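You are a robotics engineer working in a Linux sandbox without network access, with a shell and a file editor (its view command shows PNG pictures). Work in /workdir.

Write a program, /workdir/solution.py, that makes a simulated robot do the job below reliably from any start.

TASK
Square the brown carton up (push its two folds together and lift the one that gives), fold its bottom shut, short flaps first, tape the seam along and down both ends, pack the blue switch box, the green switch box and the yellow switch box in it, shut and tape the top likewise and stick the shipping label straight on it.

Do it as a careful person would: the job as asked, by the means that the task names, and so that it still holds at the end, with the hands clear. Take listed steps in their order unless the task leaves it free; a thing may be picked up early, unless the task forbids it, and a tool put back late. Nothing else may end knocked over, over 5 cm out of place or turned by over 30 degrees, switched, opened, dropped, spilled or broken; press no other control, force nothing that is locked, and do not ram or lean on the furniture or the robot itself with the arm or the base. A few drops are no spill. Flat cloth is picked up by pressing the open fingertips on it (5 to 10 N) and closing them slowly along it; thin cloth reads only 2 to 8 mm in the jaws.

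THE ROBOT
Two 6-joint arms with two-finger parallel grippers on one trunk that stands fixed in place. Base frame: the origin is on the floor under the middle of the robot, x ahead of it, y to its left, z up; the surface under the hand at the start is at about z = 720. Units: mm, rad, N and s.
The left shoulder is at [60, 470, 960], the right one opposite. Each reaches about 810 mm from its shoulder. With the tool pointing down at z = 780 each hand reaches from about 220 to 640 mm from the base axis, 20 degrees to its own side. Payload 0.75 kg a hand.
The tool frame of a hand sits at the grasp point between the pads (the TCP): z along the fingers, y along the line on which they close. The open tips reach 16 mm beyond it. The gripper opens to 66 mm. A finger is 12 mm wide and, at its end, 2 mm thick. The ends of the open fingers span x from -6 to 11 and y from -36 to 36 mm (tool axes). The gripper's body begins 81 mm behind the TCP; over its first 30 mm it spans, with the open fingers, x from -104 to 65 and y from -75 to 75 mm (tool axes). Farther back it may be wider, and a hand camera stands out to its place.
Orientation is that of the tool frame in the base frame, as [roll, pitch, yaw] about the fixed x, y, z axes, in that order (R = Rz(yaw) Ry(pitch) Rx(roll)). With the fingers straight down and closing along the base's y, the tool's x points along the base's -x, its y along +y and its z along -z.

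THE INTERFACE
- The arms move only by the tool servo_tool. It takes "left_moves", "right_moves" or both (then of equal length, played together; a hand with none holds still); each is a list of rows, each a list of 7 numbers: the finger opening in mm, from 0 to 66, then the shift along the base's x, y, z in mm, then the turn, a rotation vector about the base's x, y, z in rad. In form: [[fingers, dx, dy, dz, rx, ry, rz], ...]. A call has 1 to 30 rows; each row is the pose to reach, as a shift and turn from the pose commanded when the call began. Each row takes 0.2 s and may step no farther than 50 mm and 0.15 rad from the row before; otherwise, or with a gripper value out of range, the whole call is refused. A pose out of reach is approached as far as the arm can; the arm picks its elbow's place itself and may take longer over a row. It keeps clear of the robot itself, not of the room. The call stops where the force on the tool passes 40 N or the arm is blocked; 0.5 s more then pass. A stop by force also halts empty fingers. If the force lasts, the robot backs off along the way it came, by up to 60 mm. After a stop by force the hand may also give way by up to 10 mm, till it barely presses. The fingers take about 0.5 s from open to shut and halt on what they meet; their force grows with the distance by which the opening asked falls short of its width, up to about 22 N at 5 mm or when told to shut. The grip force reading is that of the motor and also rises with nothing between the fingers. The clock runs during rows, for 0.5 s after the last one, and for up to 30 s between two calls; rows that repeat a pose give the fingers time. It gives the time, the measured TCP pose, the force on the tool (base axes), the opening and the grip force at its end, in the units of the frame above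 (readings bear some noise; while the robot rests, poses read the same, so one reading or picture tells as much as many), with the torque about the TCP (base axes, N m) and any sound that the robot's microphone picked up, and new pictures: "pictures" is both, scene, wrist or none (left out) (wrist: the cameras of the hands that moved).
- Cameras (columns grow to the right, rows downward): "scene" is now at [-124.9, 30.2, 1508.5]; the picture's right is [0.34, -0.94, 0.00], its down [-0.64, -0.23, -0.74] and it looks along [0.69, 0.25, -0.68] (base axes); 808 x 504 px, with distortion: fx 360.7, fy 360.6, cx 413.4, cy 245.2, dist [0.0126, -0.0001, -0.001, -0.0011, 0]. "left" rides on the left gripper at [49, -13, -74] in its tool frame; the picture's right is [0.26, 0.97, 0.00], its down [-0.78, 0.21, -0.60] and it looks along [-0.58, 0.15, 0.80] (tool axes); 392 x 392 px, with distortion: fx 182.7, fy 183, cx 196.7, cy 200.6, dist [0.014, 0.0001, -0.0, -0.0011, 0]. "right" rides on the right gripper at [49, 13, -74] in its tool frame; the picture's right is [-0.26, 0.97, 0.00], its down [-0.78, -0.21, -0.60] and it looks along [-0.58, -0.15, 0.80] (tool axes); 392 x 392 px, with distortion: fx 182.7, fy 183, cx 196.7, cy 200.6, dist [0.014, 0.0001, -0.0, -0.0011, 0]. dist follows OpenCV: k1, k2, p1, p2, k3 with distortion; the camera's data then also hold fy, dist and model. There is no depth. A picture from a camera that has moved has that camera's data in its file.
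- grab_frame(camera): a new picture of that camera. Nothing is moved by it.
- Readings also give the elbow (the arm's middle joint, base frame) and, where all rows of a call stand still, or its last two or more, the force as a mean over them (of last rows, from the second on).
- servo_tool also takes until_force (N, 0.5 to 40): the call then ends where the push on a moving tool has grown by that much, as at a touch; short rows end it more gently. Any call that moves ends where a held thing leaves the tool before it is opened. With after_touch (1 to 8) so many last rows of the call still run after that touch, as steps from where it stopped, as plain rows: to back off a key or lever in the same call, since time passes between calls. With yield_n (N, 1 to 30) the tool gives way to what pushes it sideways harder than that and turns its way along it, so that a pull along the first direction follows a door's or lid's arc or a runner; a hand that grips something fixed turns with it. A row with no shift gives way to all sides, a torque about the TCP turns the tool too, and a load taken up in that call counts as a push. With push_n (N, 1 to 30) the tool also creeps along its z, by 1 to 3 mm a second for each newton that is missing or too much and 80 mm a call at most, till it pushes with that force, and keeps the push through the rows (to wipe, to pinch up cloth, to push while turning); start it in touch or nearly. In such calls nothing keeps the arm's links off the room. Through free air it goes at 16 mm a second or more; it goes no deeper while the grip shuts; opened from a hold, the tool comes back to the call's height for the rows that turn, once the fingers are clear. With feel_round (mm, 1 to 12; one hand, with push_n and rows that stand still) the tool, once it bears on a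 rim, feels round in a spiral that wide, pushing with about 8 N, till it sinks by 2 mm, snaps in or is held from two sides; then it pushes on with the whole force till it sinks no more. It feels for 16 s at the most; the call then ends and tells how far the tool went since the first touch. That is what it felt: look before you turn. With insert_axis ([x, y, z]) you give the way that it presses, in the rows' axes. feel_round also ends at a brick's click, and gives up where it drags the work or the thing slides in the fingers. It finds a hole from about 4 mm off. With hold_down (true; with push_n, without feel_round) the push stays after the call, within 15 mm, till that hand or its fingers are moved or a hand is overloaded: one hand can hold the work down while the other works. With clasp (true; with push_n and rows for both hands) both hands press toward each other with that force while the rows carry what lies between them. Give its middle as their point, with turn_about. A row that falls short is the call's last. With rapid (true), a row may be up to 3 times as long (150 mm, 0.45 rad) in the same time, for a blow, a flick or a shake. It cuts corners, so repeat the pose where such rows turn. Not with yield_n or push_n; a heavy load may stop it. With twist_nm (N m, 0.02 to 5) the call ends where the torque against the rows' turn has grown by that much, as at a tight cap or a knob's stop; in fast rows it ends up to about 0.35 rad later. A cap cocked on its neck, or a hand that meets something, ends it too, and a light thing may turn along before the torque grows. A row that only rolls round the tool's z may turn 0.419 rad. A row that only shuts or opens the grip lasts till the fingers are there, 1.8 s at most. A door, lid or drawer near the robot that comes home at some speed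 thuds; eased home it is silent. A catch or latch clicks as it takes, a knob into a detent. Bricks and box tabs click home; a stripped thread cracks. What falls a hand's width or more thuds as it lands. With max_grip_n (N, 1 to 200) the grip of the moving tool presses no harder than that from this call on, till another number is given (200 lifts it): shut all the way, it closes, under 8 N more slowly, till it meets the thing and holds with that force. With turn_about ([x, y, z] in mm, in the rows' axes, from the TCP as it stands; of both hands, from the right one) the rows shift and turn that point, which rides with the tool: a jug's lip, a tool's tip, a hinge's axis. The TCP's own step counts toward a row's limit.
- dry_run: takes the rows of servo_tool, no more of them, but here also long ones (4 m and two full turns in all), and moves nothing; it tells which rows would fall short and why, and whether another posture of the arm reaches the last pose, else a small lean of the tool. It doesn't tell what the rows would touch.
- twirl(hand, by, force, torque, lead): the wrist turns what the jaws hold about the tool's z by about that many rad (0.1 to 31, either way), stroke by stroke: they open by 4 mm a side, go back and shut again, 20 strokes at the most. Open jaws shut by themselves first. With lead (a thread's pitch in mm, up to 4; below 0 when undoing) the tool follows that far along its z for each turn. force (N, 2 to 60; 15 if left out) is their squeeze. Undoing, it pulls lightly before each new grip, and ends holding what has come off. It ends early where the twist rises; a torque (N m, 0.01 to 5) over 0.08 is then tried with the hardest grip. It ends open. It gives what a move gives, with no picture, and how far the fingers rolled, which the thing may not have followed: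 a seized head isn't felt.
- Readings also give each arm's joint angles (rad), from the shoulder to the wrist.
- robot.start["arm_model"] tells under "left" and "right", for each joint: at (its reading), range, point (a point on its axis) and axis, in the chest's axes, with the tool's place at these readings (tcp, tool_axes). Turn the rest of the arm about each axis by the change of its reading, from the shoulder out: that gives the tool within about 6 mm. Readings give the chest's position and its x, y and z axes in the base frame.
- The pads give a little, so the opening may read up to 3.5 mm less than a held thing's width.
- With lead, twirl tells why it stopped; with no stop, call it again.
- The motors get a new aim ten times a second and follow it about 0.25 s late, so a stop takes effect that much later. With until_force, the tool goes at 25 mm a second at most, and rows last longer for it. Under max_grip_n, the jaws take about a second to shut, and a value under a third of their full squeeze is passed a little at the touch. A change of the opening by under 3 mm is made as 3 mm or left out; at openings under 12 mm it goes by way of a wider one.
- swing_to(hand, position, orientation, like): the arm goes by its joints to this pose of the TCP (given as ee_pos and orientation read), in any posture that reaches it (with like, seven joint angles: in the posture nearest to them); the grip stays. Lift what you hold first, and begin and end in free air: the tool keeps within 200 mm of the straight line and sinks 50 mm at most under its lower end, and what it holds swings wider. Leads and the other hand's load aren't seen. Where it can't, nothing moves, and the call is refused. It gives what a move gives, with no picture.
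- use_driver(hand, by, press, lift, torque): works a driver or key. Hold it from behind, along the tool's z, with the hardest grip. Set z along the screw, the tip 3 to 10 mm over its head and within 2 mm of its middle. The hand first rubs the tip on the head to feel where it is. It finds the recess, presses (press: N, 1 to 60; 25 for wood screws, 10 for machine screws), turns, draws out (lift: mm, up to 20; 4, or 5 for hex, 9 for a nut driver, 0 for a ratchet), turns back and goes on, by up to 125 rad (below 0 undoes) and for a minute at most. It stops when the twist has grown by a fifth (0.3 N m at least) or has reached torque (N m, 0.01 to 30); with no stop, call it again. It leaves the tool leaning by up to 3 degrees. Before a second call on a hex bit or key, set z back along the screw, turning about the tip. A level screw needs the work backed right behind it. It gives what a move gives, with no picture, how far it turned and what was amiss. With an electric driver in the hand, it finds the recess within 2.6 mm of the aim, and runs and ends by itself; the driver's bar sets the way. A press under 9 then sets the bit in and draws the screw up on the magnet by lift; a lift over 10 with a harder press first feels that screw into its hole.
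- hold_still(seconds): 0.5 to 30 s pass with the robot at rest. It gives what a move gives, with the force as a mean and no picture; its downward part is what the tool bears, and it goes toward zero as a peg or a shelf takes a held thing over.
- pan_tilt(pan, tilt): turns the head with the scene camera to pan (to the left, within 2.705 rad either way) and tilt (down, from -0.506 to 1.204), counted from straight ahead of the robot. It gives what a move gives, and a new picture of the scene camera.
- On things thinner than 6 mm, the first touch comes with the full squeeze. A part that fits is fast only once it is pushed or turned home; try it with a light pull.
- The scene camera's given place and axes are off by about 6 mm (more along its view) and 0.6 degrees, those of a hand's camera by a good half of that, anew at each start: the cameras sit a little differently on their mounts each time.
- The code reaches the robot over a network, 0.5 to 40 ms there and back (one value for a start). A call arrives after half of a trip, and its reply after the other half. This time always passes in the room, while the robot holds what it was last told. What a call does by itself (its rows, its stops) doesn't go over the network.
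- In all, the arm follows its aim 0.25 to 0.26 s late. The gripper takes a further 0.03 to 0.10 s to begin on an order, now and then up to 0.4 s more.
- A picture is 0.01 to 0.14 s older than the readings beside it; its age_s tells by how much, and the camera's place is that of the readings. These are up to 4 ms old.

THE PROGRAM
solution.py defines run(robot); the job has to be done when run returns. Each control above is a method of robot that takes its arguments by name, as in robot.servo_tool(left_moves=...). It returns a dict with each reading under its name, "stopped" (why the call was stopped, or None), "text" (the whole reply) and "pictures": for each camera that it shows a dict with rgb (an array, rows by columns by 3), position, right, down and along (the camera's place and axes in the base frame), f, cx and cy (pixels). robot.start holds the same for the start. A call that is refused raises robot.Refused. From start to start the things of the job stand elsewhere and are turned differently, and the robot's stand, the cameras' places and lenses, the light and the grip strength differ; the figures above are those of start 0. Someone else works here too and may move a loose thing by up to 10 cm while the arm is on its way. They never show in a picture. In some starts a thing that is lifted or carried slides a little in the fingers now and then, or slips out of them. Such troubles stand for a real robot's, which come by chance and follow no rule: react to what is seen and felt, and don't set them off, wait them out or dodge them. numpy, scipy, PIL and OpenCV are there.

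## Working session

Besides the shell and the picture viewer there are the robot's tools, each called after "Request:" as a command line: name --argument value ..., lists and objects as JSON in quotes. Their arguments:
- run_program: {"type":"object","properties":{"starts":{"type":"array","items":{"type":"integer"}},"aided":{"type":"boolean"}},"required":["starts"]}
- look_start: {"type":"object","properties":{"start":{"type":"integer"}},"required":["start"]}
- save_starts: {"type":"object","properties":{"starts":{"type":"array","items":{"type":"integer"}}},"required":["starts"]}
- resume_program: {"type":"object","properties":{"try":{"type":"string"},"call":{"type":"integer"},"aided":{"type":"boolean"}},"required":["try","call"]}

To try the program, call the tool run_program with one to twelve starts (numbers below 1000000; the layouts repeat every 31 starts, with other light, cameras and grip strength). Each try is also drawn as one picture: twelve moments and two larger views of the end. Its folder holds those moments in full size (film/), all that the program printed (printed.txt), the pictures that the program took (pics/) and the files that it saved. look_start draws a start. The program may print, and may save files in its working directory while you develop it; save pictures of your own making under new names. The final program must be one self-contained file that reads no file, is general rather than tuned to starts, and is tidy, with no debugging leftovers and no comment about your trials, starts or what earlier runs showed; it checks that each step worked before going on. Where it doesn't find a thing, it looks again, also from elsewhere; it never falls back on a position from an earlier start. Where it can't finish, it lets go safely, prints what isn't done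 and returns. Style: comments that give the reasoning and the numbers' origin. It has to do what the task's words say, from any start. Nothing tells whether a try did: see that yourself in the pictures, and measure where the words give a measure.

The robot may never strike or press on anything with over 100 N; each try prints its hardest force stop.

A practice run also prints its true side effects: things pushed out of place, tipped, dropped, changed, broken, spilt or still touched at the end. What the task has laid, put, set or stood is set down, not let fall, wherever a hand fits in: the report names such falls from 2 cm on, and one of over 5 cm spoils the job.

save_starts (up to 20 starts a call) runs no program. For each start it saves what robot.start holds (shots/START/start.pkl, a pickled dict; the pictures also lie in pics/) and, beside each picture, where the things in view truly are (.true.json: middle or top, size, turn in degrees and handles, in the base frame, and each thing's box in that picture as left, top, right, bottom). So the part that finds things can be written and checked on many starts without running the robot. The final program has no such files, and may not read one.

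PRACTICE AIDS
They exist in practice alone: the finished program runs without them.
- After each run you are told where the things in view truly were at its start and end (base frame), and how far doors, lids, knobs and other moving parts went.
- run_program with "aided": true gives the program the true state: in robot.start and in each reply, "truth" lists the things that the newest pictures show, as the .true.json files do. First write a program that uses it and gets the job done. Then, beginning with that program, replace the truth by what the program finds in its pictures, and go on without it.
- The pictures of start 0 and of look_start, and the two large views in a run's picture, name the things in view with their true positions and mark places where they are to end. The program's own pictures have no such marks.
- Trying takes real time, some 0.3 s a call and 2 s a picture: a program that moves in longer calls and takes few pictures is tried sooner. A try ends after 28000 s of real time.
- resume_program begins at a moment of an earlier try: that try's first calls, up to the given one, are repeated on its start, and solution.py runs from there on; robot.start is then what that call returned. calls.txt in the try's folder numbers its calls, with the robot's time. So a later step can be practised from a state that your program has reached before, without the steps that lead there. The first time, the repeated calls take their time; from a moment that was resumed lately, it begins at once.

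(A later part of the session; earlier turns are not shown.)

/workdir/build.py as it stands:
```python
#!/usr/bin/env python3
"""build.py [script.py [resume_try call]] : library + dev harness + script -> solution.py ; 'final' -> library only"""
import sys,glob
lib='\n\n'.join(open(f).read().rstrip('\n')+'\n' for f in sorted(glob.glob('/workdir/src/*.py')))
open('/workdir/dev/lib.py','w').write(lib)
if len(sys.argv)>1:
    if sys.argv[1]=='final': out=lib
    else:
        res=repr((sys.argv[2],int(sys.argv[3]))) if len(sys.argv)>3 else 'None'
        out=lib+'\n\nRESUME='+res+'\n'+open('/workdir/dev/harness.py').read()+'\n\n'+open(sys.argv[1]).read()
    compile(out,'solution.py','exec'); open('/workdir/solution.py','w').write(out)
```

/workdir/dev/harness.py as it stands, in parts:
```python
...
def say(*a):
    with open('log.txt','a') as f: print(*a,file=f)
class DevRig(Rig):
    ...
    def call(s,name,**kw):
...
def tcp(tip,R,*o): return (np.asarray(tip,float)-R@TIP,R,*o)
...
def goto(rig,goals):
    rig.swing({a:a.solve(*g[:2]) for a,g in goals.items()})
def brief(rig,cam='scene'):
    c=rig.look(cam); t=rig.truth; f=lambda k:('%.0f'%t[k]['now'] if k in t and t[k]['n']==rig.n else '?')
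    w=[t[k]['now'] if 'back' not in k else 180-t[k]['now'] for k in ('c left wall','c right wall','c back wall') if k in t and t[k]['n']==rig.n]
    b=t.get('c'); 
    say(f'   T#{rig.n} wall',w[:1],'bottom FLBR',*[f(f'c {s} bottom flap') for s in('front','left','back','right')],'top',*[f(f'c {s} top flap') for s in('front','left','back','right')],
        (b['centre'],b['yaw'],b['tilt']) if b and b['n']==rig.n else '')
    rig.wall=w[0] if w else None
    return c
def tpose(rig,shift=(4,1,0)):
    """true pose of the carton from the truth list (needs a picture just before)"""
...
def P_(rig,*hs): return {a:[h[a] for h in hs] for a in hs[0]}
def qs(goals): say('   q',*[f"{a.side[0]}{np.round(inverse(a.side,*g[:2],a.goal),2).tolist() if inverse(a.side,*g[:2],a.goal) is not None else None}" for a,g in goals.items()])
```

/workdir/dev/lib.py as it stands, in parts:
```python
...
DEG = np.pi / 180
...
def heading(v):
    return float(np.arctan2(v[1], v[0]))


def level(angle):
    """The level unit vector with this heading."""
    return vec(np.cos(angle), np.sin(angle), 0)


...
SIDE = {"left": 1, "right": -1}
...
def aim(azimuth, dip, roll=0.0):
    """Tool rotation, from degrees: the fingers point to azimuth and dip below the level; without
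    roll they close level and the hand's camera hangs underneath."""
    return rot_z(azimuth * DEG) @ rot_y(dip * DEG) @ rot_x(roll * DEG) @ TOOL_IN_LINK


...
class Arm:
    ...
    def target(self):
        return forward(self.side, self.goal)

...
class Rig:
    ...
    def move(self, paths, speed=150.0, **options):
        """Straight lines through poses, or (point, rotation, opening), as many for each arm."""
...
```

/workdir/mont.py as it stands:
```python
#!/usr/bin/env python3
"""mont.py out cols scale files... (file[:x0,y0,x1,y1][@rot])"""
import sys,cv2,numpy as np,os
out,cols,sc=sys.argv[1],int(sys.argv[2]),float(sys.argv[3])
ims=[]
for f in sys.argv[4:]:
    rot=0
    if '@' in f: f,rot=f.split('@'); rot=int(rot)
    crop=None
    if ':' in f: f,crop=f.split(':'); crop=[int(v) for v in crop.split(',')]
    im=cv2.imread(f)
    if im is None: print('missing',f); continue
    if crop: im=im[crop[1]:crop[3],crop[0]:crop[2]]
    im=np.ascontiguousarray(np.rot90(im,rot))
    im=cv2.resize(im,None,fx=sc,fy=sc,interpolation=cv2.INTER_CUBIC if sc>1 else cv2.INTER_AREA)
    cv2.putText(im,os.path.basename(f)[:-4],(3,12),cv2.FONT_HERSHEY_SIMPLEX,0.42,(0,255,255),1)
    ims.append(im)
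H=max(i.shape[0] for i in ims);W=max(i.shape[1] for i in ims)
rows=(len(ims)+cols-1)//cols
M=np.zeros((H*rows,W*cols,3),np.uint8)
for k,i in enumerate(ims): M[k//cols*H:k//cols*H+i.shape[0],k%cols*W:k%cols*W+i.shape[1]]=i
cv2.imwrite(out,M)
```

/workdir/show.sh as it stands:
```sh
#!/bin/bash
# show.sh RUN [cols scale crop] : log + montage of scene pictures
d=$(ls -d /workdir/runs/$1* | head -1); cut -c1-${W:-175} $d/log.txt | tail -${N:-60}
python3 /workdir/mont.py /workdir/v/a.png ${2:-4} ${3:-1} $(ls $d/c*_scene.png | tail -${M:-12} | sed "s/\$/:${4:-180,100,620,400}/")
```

View /workdir/v/a.png

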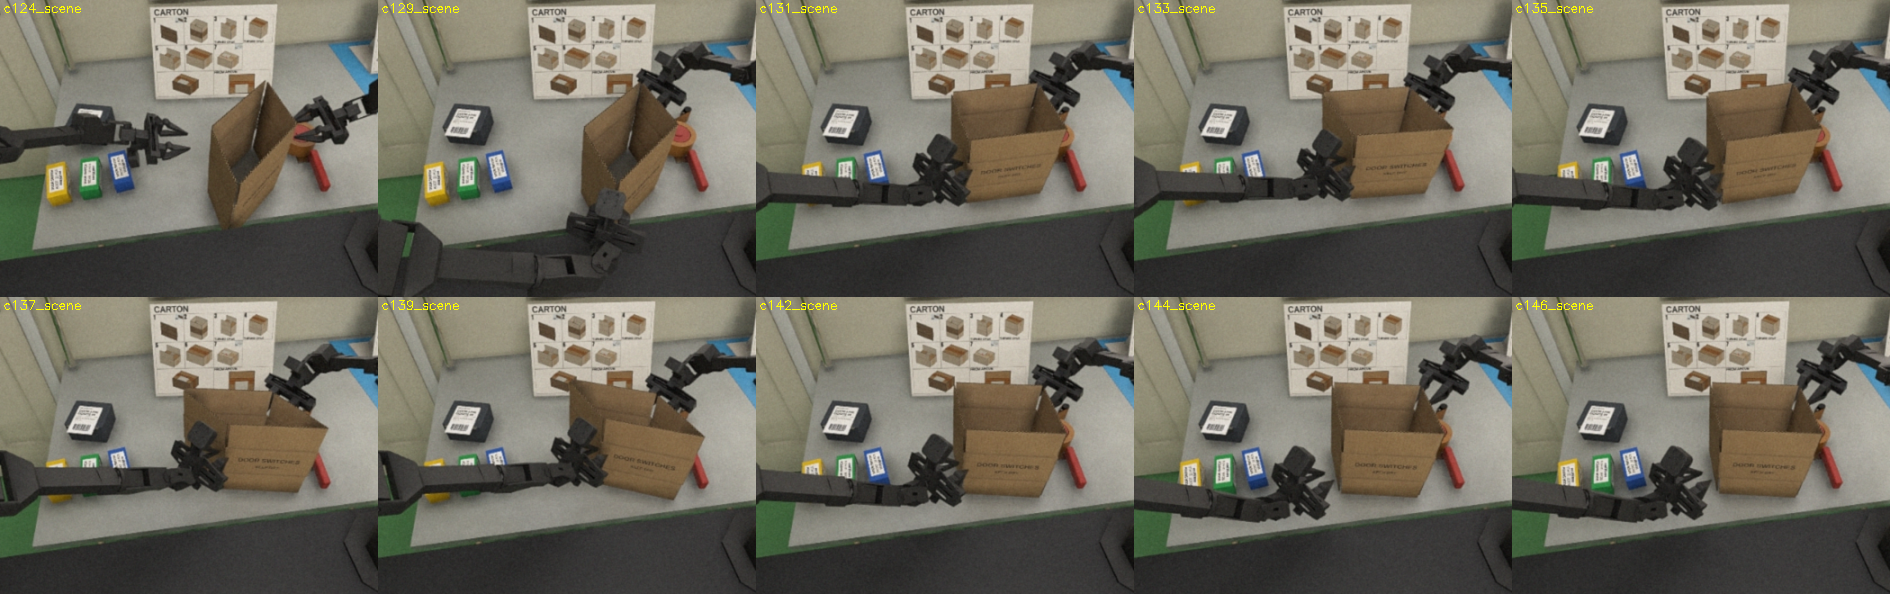

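```bash
cd /workdir; cat > dev/s7.py <<'E'
def main(rig):
    L,A=rig.arms
    rig.move({x:[(x.target[0]-45*level(heading(x.target[1][:,2]))+30*Z,x.target[1])] for x in rig.arms})
    brief(rig); (p0,Rc),w,fl=tpose(rig); az=heading(Rc[:,0]); mid=p0+Rc[:,2]*81; mid[2]=898; t=level(az)
    def hand(arm,a,r=62,out=0,dip=None):
        s=-SIDE[arm.side]; a=a*DEG; dip=dip or 30+min(a/DEG,110)*0.2
        tip=mid+s*t*(111.5-r*np.sin(a)+(4+out)*np.cos(a))+Z*(r*np.cos(a)+(4+out)*np.sin(a))
        return tcp(tip,aim(az/DEG+(18 if s<0 else 180),dip),0 if s<0 else 0)
    both=lambda *a,**k:{x:hand(x,*a,**k) for x in rig.arms}
    h=both(0,out=30); qs(h); qs(both(120,50)); L.opening=A.opening=0
    goto(rig,{x:(v[0]+Z*20,v[1]) for x,v in h.items()}); rig.move(P_(rig,h))
    rig.move({A:[hand(A,0),hand(A,15)]},50); brief(rig)
    rig.move({A:[hand(A,0,out=10)]},50); brief(rig)
    rig.move(P_(rig,both(0),both(20),both(45)),60); brief(rig)
    rig.move(P_(rig,both(20),both(0)),60); brief(rig)
    rig.move(P_(rig,*[both(a) for a in (20,45,70,90)]),60); brief(rig)
    rig.move(P_(rig,*[both(a) for a in (70,45,30)]),60); brief(rig)
    rig.move(P_(rig,*[both(a,50) for a in (45,70,90,105,120)]),60); brief(rig)
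    rig.move(P_(rig,*[both(a,50) for a in (100,70,45)]),60); brief(rig)
    rig.call('hold_still',seconds=8); brief(rig)
E
python3 build.py dev/s7.py 028_start1 135
```

```text
(no output)
```

Request:
resume_program --try "028_start1" --call 135 --aided true

```text
start 1: the program ran to its end; ended at 170 s after 22 calls; force stops 0; side effects: ship carton right bottom is still touched; ship carton front bottom is still touched; picture: runs/029_start1/film.png
truly, at the start (base frame, mm): blue switch box middle [446.0, 123.0, 743.0], turned 10.0 degrees; brown carton inside top [331.0, -77.0, 803.0], turned -87.0 degrees; green switch box middle [434.0, 207.0, 743.0], turned 2.0 degrees; yellow switch box middle [428.0, 296.0, 743.0], turned 9.0 degrees; shipping label middle [609.0, 221.0, 795.0], turned -105.0 degrees; brown carton left wall middle [373.0, -44.0, 728.0], turned to 2.0 degrees (shut 90.0, open 0.0); brown carton left bottom flap middle [286.0, -49.0, 728.0], turned to 0.0 degrees (shut 90.0, open 0.0); brown carton front bottom flap middle [284.0, -80.0, 722.0], turned to 0.0 degrees (shut 90.0, open 0.0); brown carton left top flap middle [461.0, -39.0, 728.0], turned to 0.0 degrees (shut 90.0, open 0.0); brown carton front top flap middle [466.0, -69.0, 722.0], turned to 0.0 degrees (shut 90.0, open 0.0); brown carton back wall middle [385.0, -234.0, 731.0], turned to 178.0 degrees (shut 90.0, open 0.0); brown carton back bottom flap middle [293.0, -239.0, 731.0], turned to 0.0 degrees (shut 90.0, open 0.0); brown carton back top flap middle [476.0, -229.0, 731.0], turned to 0.0 degrees (shut 90.0, open 0.0); label feeder middle [634.0, 214.0, 757.0], turned -105.0 degrees
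truly, at the end (base frame, mm): brown carton middle [306.0, -261.0, 857.0], turned -26.0 degrees; blue switch box middle [446.0, 123.0, 743.0], turned 10.0 degrees; brown carton inside top [340.0, -184.0, 898.0], turned -26.0 degrees; green switch box middle [434.0, 207.0, 743.0], turned 2.0 degrees; yellow switch box middle [428.0, 296.0, 743.0], turned 9.0 degrees; brown carton back bottom flap middle [448.0, -184.0, 950.0], turned to 0.7 degrees (shut 90.0, open 0.0); brown carton right bottom flap middle [473.0, -269.0, 954.0], turned to 0.8 degrees (shut 90.0, open 0.0); brown carton front bottom flap middle [301.0, -255.0, 948.0], turned to -1.2 degrees (shut 90.0, open 0.0); brown carton right wall middle [478.0, -276.0, 867.0], turned to 51.0 degrees (shut 90.0, open 0.0); brown carton back wall middle [453.0, -190.0, 859.0], turned to 129.0 degrees (shut 90.0, open 0.0); brown carton left bottom flap middle [276.0, -170.0, 936.0], turned to 1.1 degrees (shut 90.0, open 0.0); brown carton left wall middle [280.0, -175.0, 849.0], turned to 51.0 degrees (shut 90.0, open 0.0); brown carton right top flap middle [483.0, -283.0, 780.0], turned to -1.0 degrees (shut 90.0, open 0.0); brown carton back top flap middle [457.0, -197.0, 768.0], turned to 0.8 degrees (shut 90.0, open 0.0); brown carton left top flap middle [285.0, -182.0, 762.0], turned to -0.0 degrees (shut 90.0, open 0.0); red tape gun middle [449.0, -437.0, 749.0], turned -5.0 degrees
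truly, parts that move: brown carton left wall turns from 90 (shut) to 0 (open) degrees: 2 at the start, 2 to 112.7 on the way, 51 at the end; brown carton left bottom flap turns from 90 (shut) to 0 (open) degrees: 0 at the start, 0 to 3.9 on the way, 1.1 at the end; brown carton front bottom flap turns from 90 (shut) to 0 (open) degrees: 0 at the start, -1.5 to 0.6 on the way, -1.2 at the end; brown carton left top flap turns from 90 (shut) to 0 (open) degrees: 0 at the start, 0 to 0 on the way, -0 at the end; brown carton front top flap turns from 90 (shut) to 0 (open) degrees: 0 at the start, -1.2 to 1.2 on the way, -0.4 at the end; brown carton back wall turns from 90 (shut) to 0 (open) degrees: 178 at the start, 67.3 to 178 on the way, 129 at the end; brown carton back bottom flap turns from 90 (shut) to 0 (open) degrees: 0 at the start, -1.5 to 0.7 on the way, 0.7 at the end; brown carton back top flap turns from 90 (shut) to 0 (open) degrees: 0 at the start, -0.9 to 2.1 on the way, 0.8 at the end
```

```bash
cd /workdir; W=130 ./show.sh 029 5 0.9 200,70,620,400
```

```text
#136 t142.8 l tip[289.8 -68.5 905.8] e[-0.7  0.8  0.8] a[-0.1  0.  -0. ] F[ 1.1 -3.8 -1.5] w29.6 
#136 t142.8 r tip[ 507.6 -372.1  903. ] e[-1.9 -1.4 -1.9] a[-0.3  0.1 -0.3] F[-4.9  0.7 -0.1] w30.0 
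   T#137 wall [93.6] bottom FLBR 1 -0 0 -0 top ? -0 ? -0 ([315.0, -225.0, 851.0], -88.0, 90)
   q l[0.93, 0.48, 1.53, -1.94, -0.27, 1.8] r[-0.23, 0.19, 1.99, 1.0, 1.46, -2.22]
   q l[1.04, 0.99, 0.66, -2.98, -0.84, 2.89] r[0.15, 0.21, 2.06, 0.83, 0.97, -1.97]
#138 t144.9 l tip[397.  -74.8 980.1] e[-0.5  1.5  0.1] a[0.1 0.1 0.2] F[-3.   2.4  0.2] w0.0 
#138 t144.9 r tip[ 403.1 -367.6  979.5] e[-2.6 -0.5 -0.6] a[ 0.1 -0.   0.2] F[ 3.1 -1.1 -1.4] w0.0 
#139 t145.7 l tip[399.4 -76.6 960.7] e[ 1.8 -0.3  0.7] a[ 0.1 -0.5  0.2] F[ 0.4 -0.7  0.9] w0.0 
#139 t145.7 r tip[ 404.8 -368.5  959.8] e[-1.  -1.3 -0.2] a[-0.3 -0.  -0.2] F[ 0.3 -0.9  1. ] w0.0 
#140 t147.2 r tip[ 402.6 -322.2  958.9] e[-1.7 -1.2 -0.1] a[0.1 0.2 0.1] F[ 3.4 -0.1 -2.1] w0.0 
   T#141 wall [84.8] bottom FLBR 1 -0 0 0 top ? -0 ? -0 ([314.0, -201.0, 851.0], -88.0, 90)
#142 t148.3 r tip[ 405.8 -347.9  958.7] e[ 0.6 -0.7 -1.2] a[-0.2 -0.3  0.2] F[-2.6  0.3  0.9] w0.0 
   T#143 wall [84.8] bottom FLBR 1 -0 0 0 top ? -0 ? -0 ([314.0, -201.0, 851.0], -88.0, 90)
#144 t150.5 l tip[ 404.2 -148.1  946.1] e[4.5 3.2 1.5] a[-0.2  0.1  0.4] F[-3.6  6.4  1.5] w0.0 
#144 t150.5 r tip[ 404.9 -294.2  945. ] e[ 1.2 -2.   0.4] a[-0.1 -0.3 -0.3] F[ 3.5 -0.9 -0.2] w0.0 
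   T#145 wall [38.5] bottom FLBR -2 4 -2 4 top 0 -0 0 -0 ([310.0, -195.0, 851.0], -54.0, 90)
#146 t152.1 l tip[ 398.9 -105.6  959.2] e[ 0.5  0.7 -0.8] a[ 0.3 -0.4 -0.4] F[ 3.5 -3.5 -1.9] w0.0 
#146 t152.1 r tip[ 403.9 -336.2  958.1] e[-0.9  1.  -1.8] a[-0.2 -0.1  0.3] F[-3.3  0.3 -0.3] w0.0 
   T#147 wall [57.6] bottom FLBR -1 2 -1 1 top ? -0 0 -0 ([305.0, -207.0, 855.0], -50.0, 89)
#148 t154.7 l tip[ 404.4 -169.6  904.8] e[4.1 2.6 2.8] a[ 0.1 -0.2  0.3] F[-4.2  8.8  1.5] w0.0 
#148 t154.7 r tip[ 403.9 -275.5  901.5] e[ 0.9 -4.3 -0.5] a[-0.1  0.3 -0.5] F[ 0.6 -1.6  2.3] w0.0 
   T#149 wall [23.6] bottom FLBR -1 2 -1 2 top ? -0 -1 -0 ([325.0, -194.0, 851.0], -46.0, 90)
#150 t156.7 l tip[ 399.2 -138.1  955.5] e[-0.1 -0.4  1.8] a[ 0.2 -0.3  0. ] F[ 3.5 -5.5 -0.5] w0.0 
#150 t156.7 r tip[ 403.8 -305.5  954.1] e[-0.2  0.2  0.5] a[-0.1 -0.2  0.1] F[-0.4 -0.2 -1.2] w0.0 
   T#151 wall [47.8] bottom FLBR -1 2 -1 1 top -1 -0 ? -0 ([314.0, -247.0, 864.0], -41.0, 96)
#152 t159.2 l tip[ 403.4 -152.5  876.4] e[ 3.6  3.  -0. ] a[ 0.2 -0.1  0.2] F[ 0.2 -1.3  1.3] w0.0 
#152 t159.2 r tip[ 411.2 -283.3  893.9] e[ 7.1  4.2 17.2] a[ 1.7 -2.1 -0.8] F[-0.3 -2.3 23.1] w0.0 
   T#153 wall [33.9] bottom FLBR -1 1 1 1 top ? -0 2 -1 ([313.0, -216.0, 851.0], -34.0, 90)
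#154 t161.2 l tip[ 400.6 -143.1  937.5] e[ 1.3 -0.4  1.4] a[ 0.2 -0.2 -0.2] F[ 3.5 -6.5  0. ] w0.0 
#154 t161.2 r tip[ 405.  -301.4  937.8] e[ 1.  -0.7  1.7] a[-0.3 -0.4 -0.2] F[ 1.1  0.2 -0.4] w0.0 
   T#155 wall [50.9] bottom FLBR -1 1 1 1 top ? -0 1 -1 ([305.0, -260.0, 857.0], -26.0, 92)
   T#157 wall [51.0] bottom FLBR -1 1 1 1 top ? -0 1 -1 ([306.0, -261.0, 857.0], -26.0, 92)
real time 64 cpu 1
```

View /workdir/v/a.png

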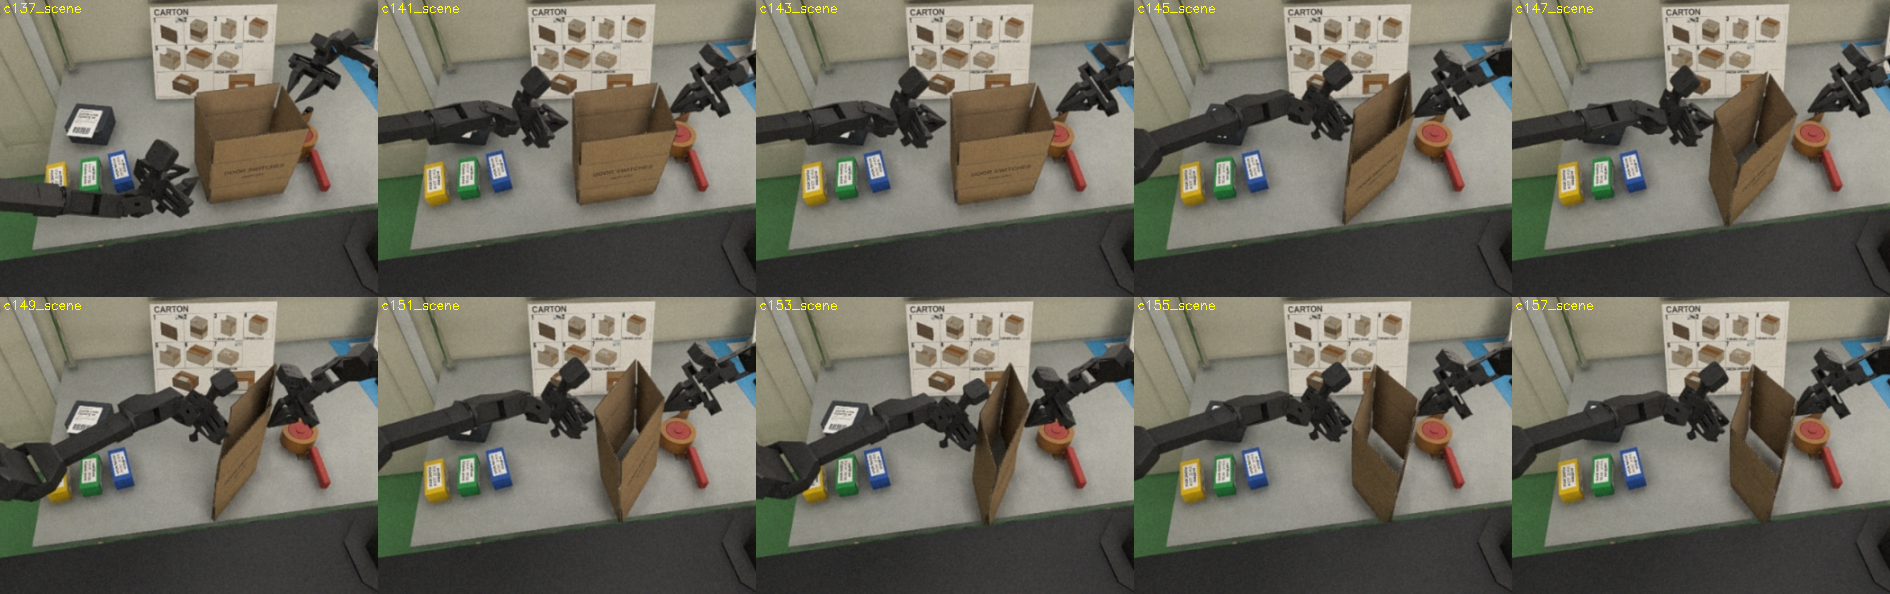

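```bash
cd /workdir; cat > dev/s7.py <<'E'
def main(rig):
    L,A=rig.arms
    brief(rig); (p0,Rc),w,fl=tpose(rig); az=heading(Rc[:,0]); mid=p0+Rc[:,2]*81; mid[2]=898; t=level(az)
    def hand(arm,a,r=62,out=0,dip=None):
        s=-SIDE[arm.side]; dip=dip or min(3+a*0.75,36 if s<0 else 60); a=a*DEG
        tip=mid+s*t*(111.5-r*np.sin(a)+(3+out)*np.cos(a))+Z*(r*np.cos(a)+(3+out)*np.sin(a))
        return tcp(tip,aim(az/DEG+(0 if s<0 else 180),dip),66)
    both=lambda *a,**k:{x:hand(x,*a,**k) for x in rig.arms}
    h=both(0,out=30); qs(h); qs(both(90,62)); L.opening=A.opening=66
    goto(rig,{x:(v[0]+Z*20,v[1]) for x,v in h.items()}); rig.move(P_(rig,h))
    for aa in ((0,),(5,),(12,),(25,),(45,),(25,10),(45,70),(90,),(70,45)):
        rig.move(P_(rig,*[both(a) for a in aa]),50); say(aa); brief(rig)
        if rig.wall<65 or rig.wall>115: break
E
python3 build.py dev/s7.py 029_start1 136
```

```text
(no output)
```

Request:
resume_program --try "029_start1" --call 136 --aided true

```text
start 1: the program ran to its end; ended at 166 s after 21 calls; force stops 0; side effects: ship carton left bottom is still touched; ship carton right bottom is still touched; picture: runs/030_start1/film.png
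truly, at the start (base frame, mm): blue switch box middle [446.0, 123.0, 743.0], turned 10.0 degrees; brown carton inside top [331.0, -77.0, 803.0], turned -87.0 degrees; green switch box middle [434.0, 207.0, 743.0], turned 2.0 degrees; yellow switch box middle [428.0, 296.0, 743.0], turned 9.0 degrees; shipping label middle [609.0, 221.0, 795.0], turned -105.0 degrees; brown carton left wall middle [373.0, -44.0, 728.0], turned to 2.0 degrees (shut 90.0, open 0.0); brown carton left bottom flap middle [286.0, -49.0, 728.0], turned to 0.0 degrees (shut 90.0, open 0.0); brown carton front bottom flap middle [284.0, -80.0, 722.0], turned to 0.0 degrees (shut 90.0, open 0.0); brown carton left top flap middle [461.0, -39.0, 728.0], turned to 0.0 degrees (shut 90.0, open 0.0); brown carton front top flap middle [466.0, -69.0, 722.0], turned to 0.0 degrees (shut 90.0, open 0.0); brown carton back wall middle [385.0, -234.0, 731.0], turned to 178.0 degrees (shut 90.0, open 0.0); brown carton back bottom flap middle [293.0, -239.0, 731.0], turned to 0.0 degrees (shut 90.0, open 0.0); brown carton back top flap middle [476.0, -229.0, 731.0], turned to 0.0 degrees (shut 90.0, open 0.0); label feeder middle [634.0, 214.0, 757.0], turned -105.0 degrees
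truly, at the end (base frame, mm): brown carton middle [316.0, -222.0, 851.0], turned -90.0 degrees; blue switch box middle [446.0, 123.0, 743.0], turned 10.0 degrees; brown carton inside top [397.0, -221.0, 896.0], turned -90.0 degrees; green switch box middle [434.0, 207.0, 743.0], turned 2.0 degrees; yellow switch box middle [428.0, 296.0, 743.0], turned 9.0 degrees; shipping label middle [609.0, 221.0, 795.0], turned -105.0 degrees; brown carton right bottom flap middle [398.0, -303.0, 927.0], turned to 45.1 degrees (shut 90.0, open 0.0); brown carton left bottom flap middle [397.0, -138.0, 927.0], turned to 45.5 degrees (shut 90.0, open 0.0); brown carton right wall middle [398.0, -332.0, 851.0], turned to 90.5 degrees (shut 90.0, open 0.0); brown carton left wall middle [397.0, -109.0, 851.0], turned to 90.5 degrees (shut 90.0, open 0.0); brown carton back bottom flap middle [479.0, -219.0, 943.0], turned to 0.0 degrees (shut 90.0, open 0.0); brown carton front bottom flap middle [316.0, -222.0, 943.0], turned to 0.6 degrees (shut 90.0, open 0.0); brown carton back wall middle [479.0, -219.0, 851.0], turned to 89.5 degrees (shut 90.0, open 0.0); brown carton left top flap middle [397.0, -109.0, 764.0], turned to -0.0 degrees (shut 90.0, open 0.0); brown carton front top flap middle [316.0, -222.0, 760.0], turned to 0.8 degrees (shut 90.0, open 0.0); red tape gun middle [449.0, -437.0, 749.0], turned -5.0 degrees
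truly, parts that move: brown carton left wall turns from 90 (shut) to 0 (open) degrees: 2 at the start, 2 to 93.6 on the way, 90.5 at the end; brown carton left bottom flap turns from 90 (shut) to 0 (open) degrees: 0 at the start, 0 to 86.1 on the way, 45.5 at the end; brown carton front bottom flap turns from 90 (shut) to 0 (open) degrees: 0 at the start, 0 to 0.6 on the way, 0.6 at the end; brown carton left top flap turns from 90 (shut) to 0 (open) degrees: 0 at the start, 0 to 0 on the way, -0 at the end; brown carton front top flap turns from 90 (shut) to 0 (open) degrees: 0 at the start, 0 to 0.8 on the way, 0.8 at the end; brown carton back wall turns from 90 (shut) to 0 (open) degrees: 178 at the start, 86.4 to 178 on the way, 89.5 at the end; brown carton back bottom flap turns from 90 (shut) to 0 (open) degrees: 0 at the start, 0 to 0 on the way, 0 at the end; brown carton back top flap turns from 90 (shut) to 0 (open) degrees: 0 at the start, 0 to 2 on the way, 1.2 at the end
```

```bash
cd /workdir; W=130 ./show.sh 030 5 0.9 200,70,620,400
```

```text
   T#137 wall [93.6] bottom FLBR 1 -0 0 -0 top ? -0 ? -0 ([315.0, -225.0, 851.0], -88.0, 90)
   q l[0.79, 0.67, 1.56, -1.04, -0.92, 0.75] r[-0.31, 0.43, 2.03, 1.27, 1.74, -2.5]
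   q l[0.95, 0.97, 0.77, -2.37, -0.71, 2.13] r[0.26, 0.15, 1.98, 0.63, 0.98, -1.68]
#138 t146.4 l tip[399.2 -76.  978.2] e[ 1.7  1.2 -1.7] a[0.4 0.2 0. ] F[-3.1  2.5  1.6] w65.6 
#138 t146.4 r tip[ 405.4 -365.6  978.8] e[-0.3  0.6 -1.2] a[-0.1 -0.1  0.2] F[ 3.1 -1.  -2.5] w66.0 
#139 t147.2 l tip[399.9 -77.5 959.6] e[ 2.3 -0.2 -0.4] a[-0.1  0.2  0.2] F[-0.3 -0.7  1.3] w65.6 
#139 t147.2 r tip[ 406.5 -365.6  959. ] e[ 0.8  0.6 -0.9] a[-0.1 -0.1 -0. ] F[ 0.2 -0.3  0.5] w66.0 
#140 t148.3 l tip[ 397.3 -107.4  957.8] e[-1.1 -0.2 -2.2] a[ 0.1 -0.1  0. ] F[-3.   3.1  0.9] w65.6 
#140 t148.3 r tip[ 406.6 -336.6  959.5] e[ 1.8 -0.4 -0.5] a[-0.2 -0.1  0.2] F[ 2.7 -1.4 -2.2] w66.0 
(0,)
   T#141 wall [91.1] bottom FLBR 1 0 0 -0 top ? -0 ? -0 ([315.0, -225.0, 851.0], -88.0, 90)
#142 t149.2 l tip[ 401.7 -109.9  957.8] e[ 3.1  2.8 -2.1] a[ 0.2 -0.2  0.4] F[-0.3  1.4 -3.2] w65.6 
#142 t149.2 r tip[ 406.7 -332.9  959.9] e[ 1.9 -2.2 -0.2] a[ 0.2 -0.  -0.4] F[ 2.4 -1.6 -1. ] w66.0 
(5,)
   T#143 wall [90.0] bottom FLBR 1 3 0 3 top ? -0 ? -0 ([316.0, -223.0, 852.0], -89.0, 90)
#144 t150.6 l tip[ 405.9 -115.2  957.6] e[ 7.   5.1 -1.7] a[ 0.  -0.3  0.7] F[-0.2  2.4 -2.5] w65.6 
#144 t150.6 r tip[ 406.  -327.5  960. ] e[ 1.4 -4.3  0.8] a[-0.2 -0.1 -0.6] F[ 3.7 -2.8  0. ] w66.0 
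(12,)
   T#145 wall [90.8] bottom FLBR 1 8 0 9 top ? -0 0 -0 ([317.0, -222.0, 852.0], -90.0, 90)
#146 t152.2 l tip[ 411.7 -124.   956.9] e[12.3  9.8  1.4] a[-0.  -0.4  1.1] F[-2.9  8.1  1.7] w65.5 
#146 t152.2 r tip[ 407.6 -317.7  956.1] e[ 3.3 -8.   0.6] a[-0.1 -0.3 -0.8] F[-0.3 -4.2 -0.5] w66.0 
(25,)
   T#147 wall [91.2] bottom FLBR 1 18 0 17 top ? -0 0 -0 ([319.0, -222.0, 851.0], -91.0, 90)
#148 t154.2 l tip[ 410.3 -144.9  945.6] e[10.6  7.   1.6] a[0.1 0.1 0.7] F[-4.6  9.8  2.7] w65.6 
#148 t154.2 r tip[ 407.7 -299.5  946. ] e[ 3.8 -7.9  2.1] a[-0.3 -0.5 -1.3] F[ 1.3 -4.7  0.5] w65.8 
(45,)
   T#149 wall [91.2] bottom FLBR 1 39 0 37 top ? -0 0 -0 ([319.0, -222.0, 851.0], -91.0, 90)
#150 t157.2 l tip[ 398.4 -118.7  960.7] e[-0.3 -0.7  1.2] a[ 0.5 -0.3  0. ] F[ 3.9 -3.6 -0.8] w65.6 
#150 t157.2 r tip[ 403.6 -325.6  957.2] e[-1.  -0.2 -2.3] a[-0.3  0.1 -0.1] F[ 0.1 -0.7  0.6] w66.0 
(25, 10)
   T#151 wall [90.0] bottom FLBR 1 17 0 16 top ? -0 ? -0 ([313.0, -222.0, 851.0], -89.0, 90)
#152 t162.1 l tip[ 410.5 -160.1  923.8] e[10.3  7.4  1.7] a[ 0.  -0.2  0.5] F[-4.4  9.3  3.6] w65.6 
#152 t162.1 r tip[ 406.8 -281.2  926.5] e[ 3.4 -5.3  4.5] a[ 0.1 -0.7 -0.6] F[ 0.5 -3.4  2.6] w65.9 
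(45, 70)
   T#153 wall [90.7] bottom FLBR 1 68 0 64 top ? -0 2 -0 ([317.0, -222.0, 851.0], -90.0, 90)
#154 t163.3 l tip[ 399.9 -173.4  908.9] e[-0.2 -1.   7.8] a[-0.5  0.2  0.1] F[-3.7  3.8  4. ] w65.6 
#154 t163.3 r tip[ 406.4 -274.5  901.8] e[ 3.3 -3.3  0.8] a[ 0.  -0.2 -0.4] F[-1.2 -1.9  4.2] w66.0 
(90,)
   T#155 wall [90.7] bottom FLBR 1 86 0 91 top ? -0 2 -0 ([316.0, -222.0, 851.0], -90.0, 90)
#156 t166.2 l tip[ 398.4 -152.2  945.5] e[-1.3 -0.2  1.5] a[ 0.1 -0.2  0.1] F[ 5.  -6.6  0. ] w65.6 
#156 t166.2 r tip[ 404.1 -292.1  942.6] e[ 0.6 -0.6 -1.4] a[-0.1  0.1  0. ] F[0.1 0.4 1.3] w66.0 
(70, 45)
   T#157 wall [90.5] bottom FLBR 1 46 0 45 top ? -0 1 -0 ([316.0, -222.0, 851.0], -90.0, 90)
real time 54 cpu 1
```

View /workdir/v/a.png

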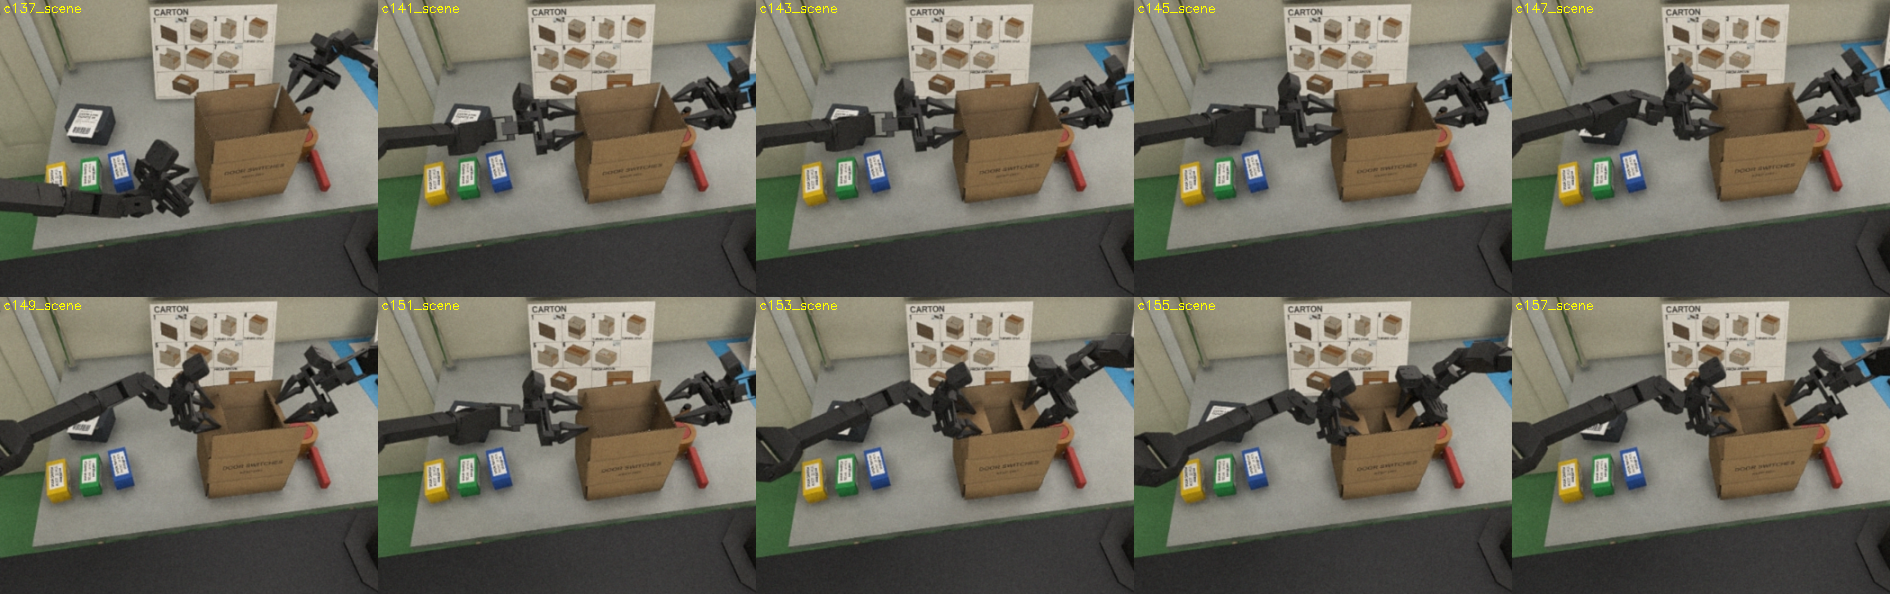

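```bash
cd /workdir; ls; ls src dev runs | head -100; wc -l src/* dev/*.py
```

```text
build.py
dev
mont.py
pics
runs
shots
show.sh
solution.py
src
start0
summ.py
v
dev:
__pycache__
bot.py
cam.py
fit.py
harness.py
kin.py
lib.py
off.py
plot.py
s1.py
s2.py
s3.py
s4.py
s5.py
s6.py
s7.py
study.pkl
study.py
study2.py
study3.py
study4.py
study5.py
t_cal.py
t_cal2.py
t_find.py
t_give.py
t_give2.py
t_views.py
truth0.py

runs:
002_start1
004_start15
005_start15
006_start1
006_start15
006_start26
007_start15
008_start15
008_start3
009_start1
009_start10
009_start26
010_start1
011_start1
012_start1
013_start1
014_start1
015_start1
016_start1
017_start1
018_start1
019_start1
020_start1
021_start1
022_start1
023_start1
024_start1
025_start1
026_start1
027_start1
028_start1
029_start1
030_start1

src:
a_geom.py
b_arm.py
c_vision.py
d_things.py
e_find.py
f_survey.py
   138 src/a_geom.py
   188 src/b_arm.py
   189 src/c_vision.py
    50 src/d_things.py
    78 src/e_find.py
    87 src/f_survey.py
    83 dev/bot.py
    42 dev/cam.py
    95 dev/fit.py
    81 dev/harness.py
    56 dev/kin.py
   740 dev/lib.py
    21 dev/off.py
    18 dev/plot.py
    10 dev/s1.py
    22 dev/s2.py
     9 dev/s3.py
    12 dev/s4.py
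    19 dev/s5.py
    21 dev/s6.py
    13 dev/s7.py
    17 dev/study.py
    27 dev/study2.py
    35 dev/study3.py
    13 dev/study4.py
    17 dev/study5.py
    20 dev/t_cal.py
    33 dev/t_cal2.py
     8 dev/t_find.py
    29 dev/t_give.py
     3 dev/t_give2.py
    57 dev/t_views.py
    13 dev/truth0.py
  2244 total
```

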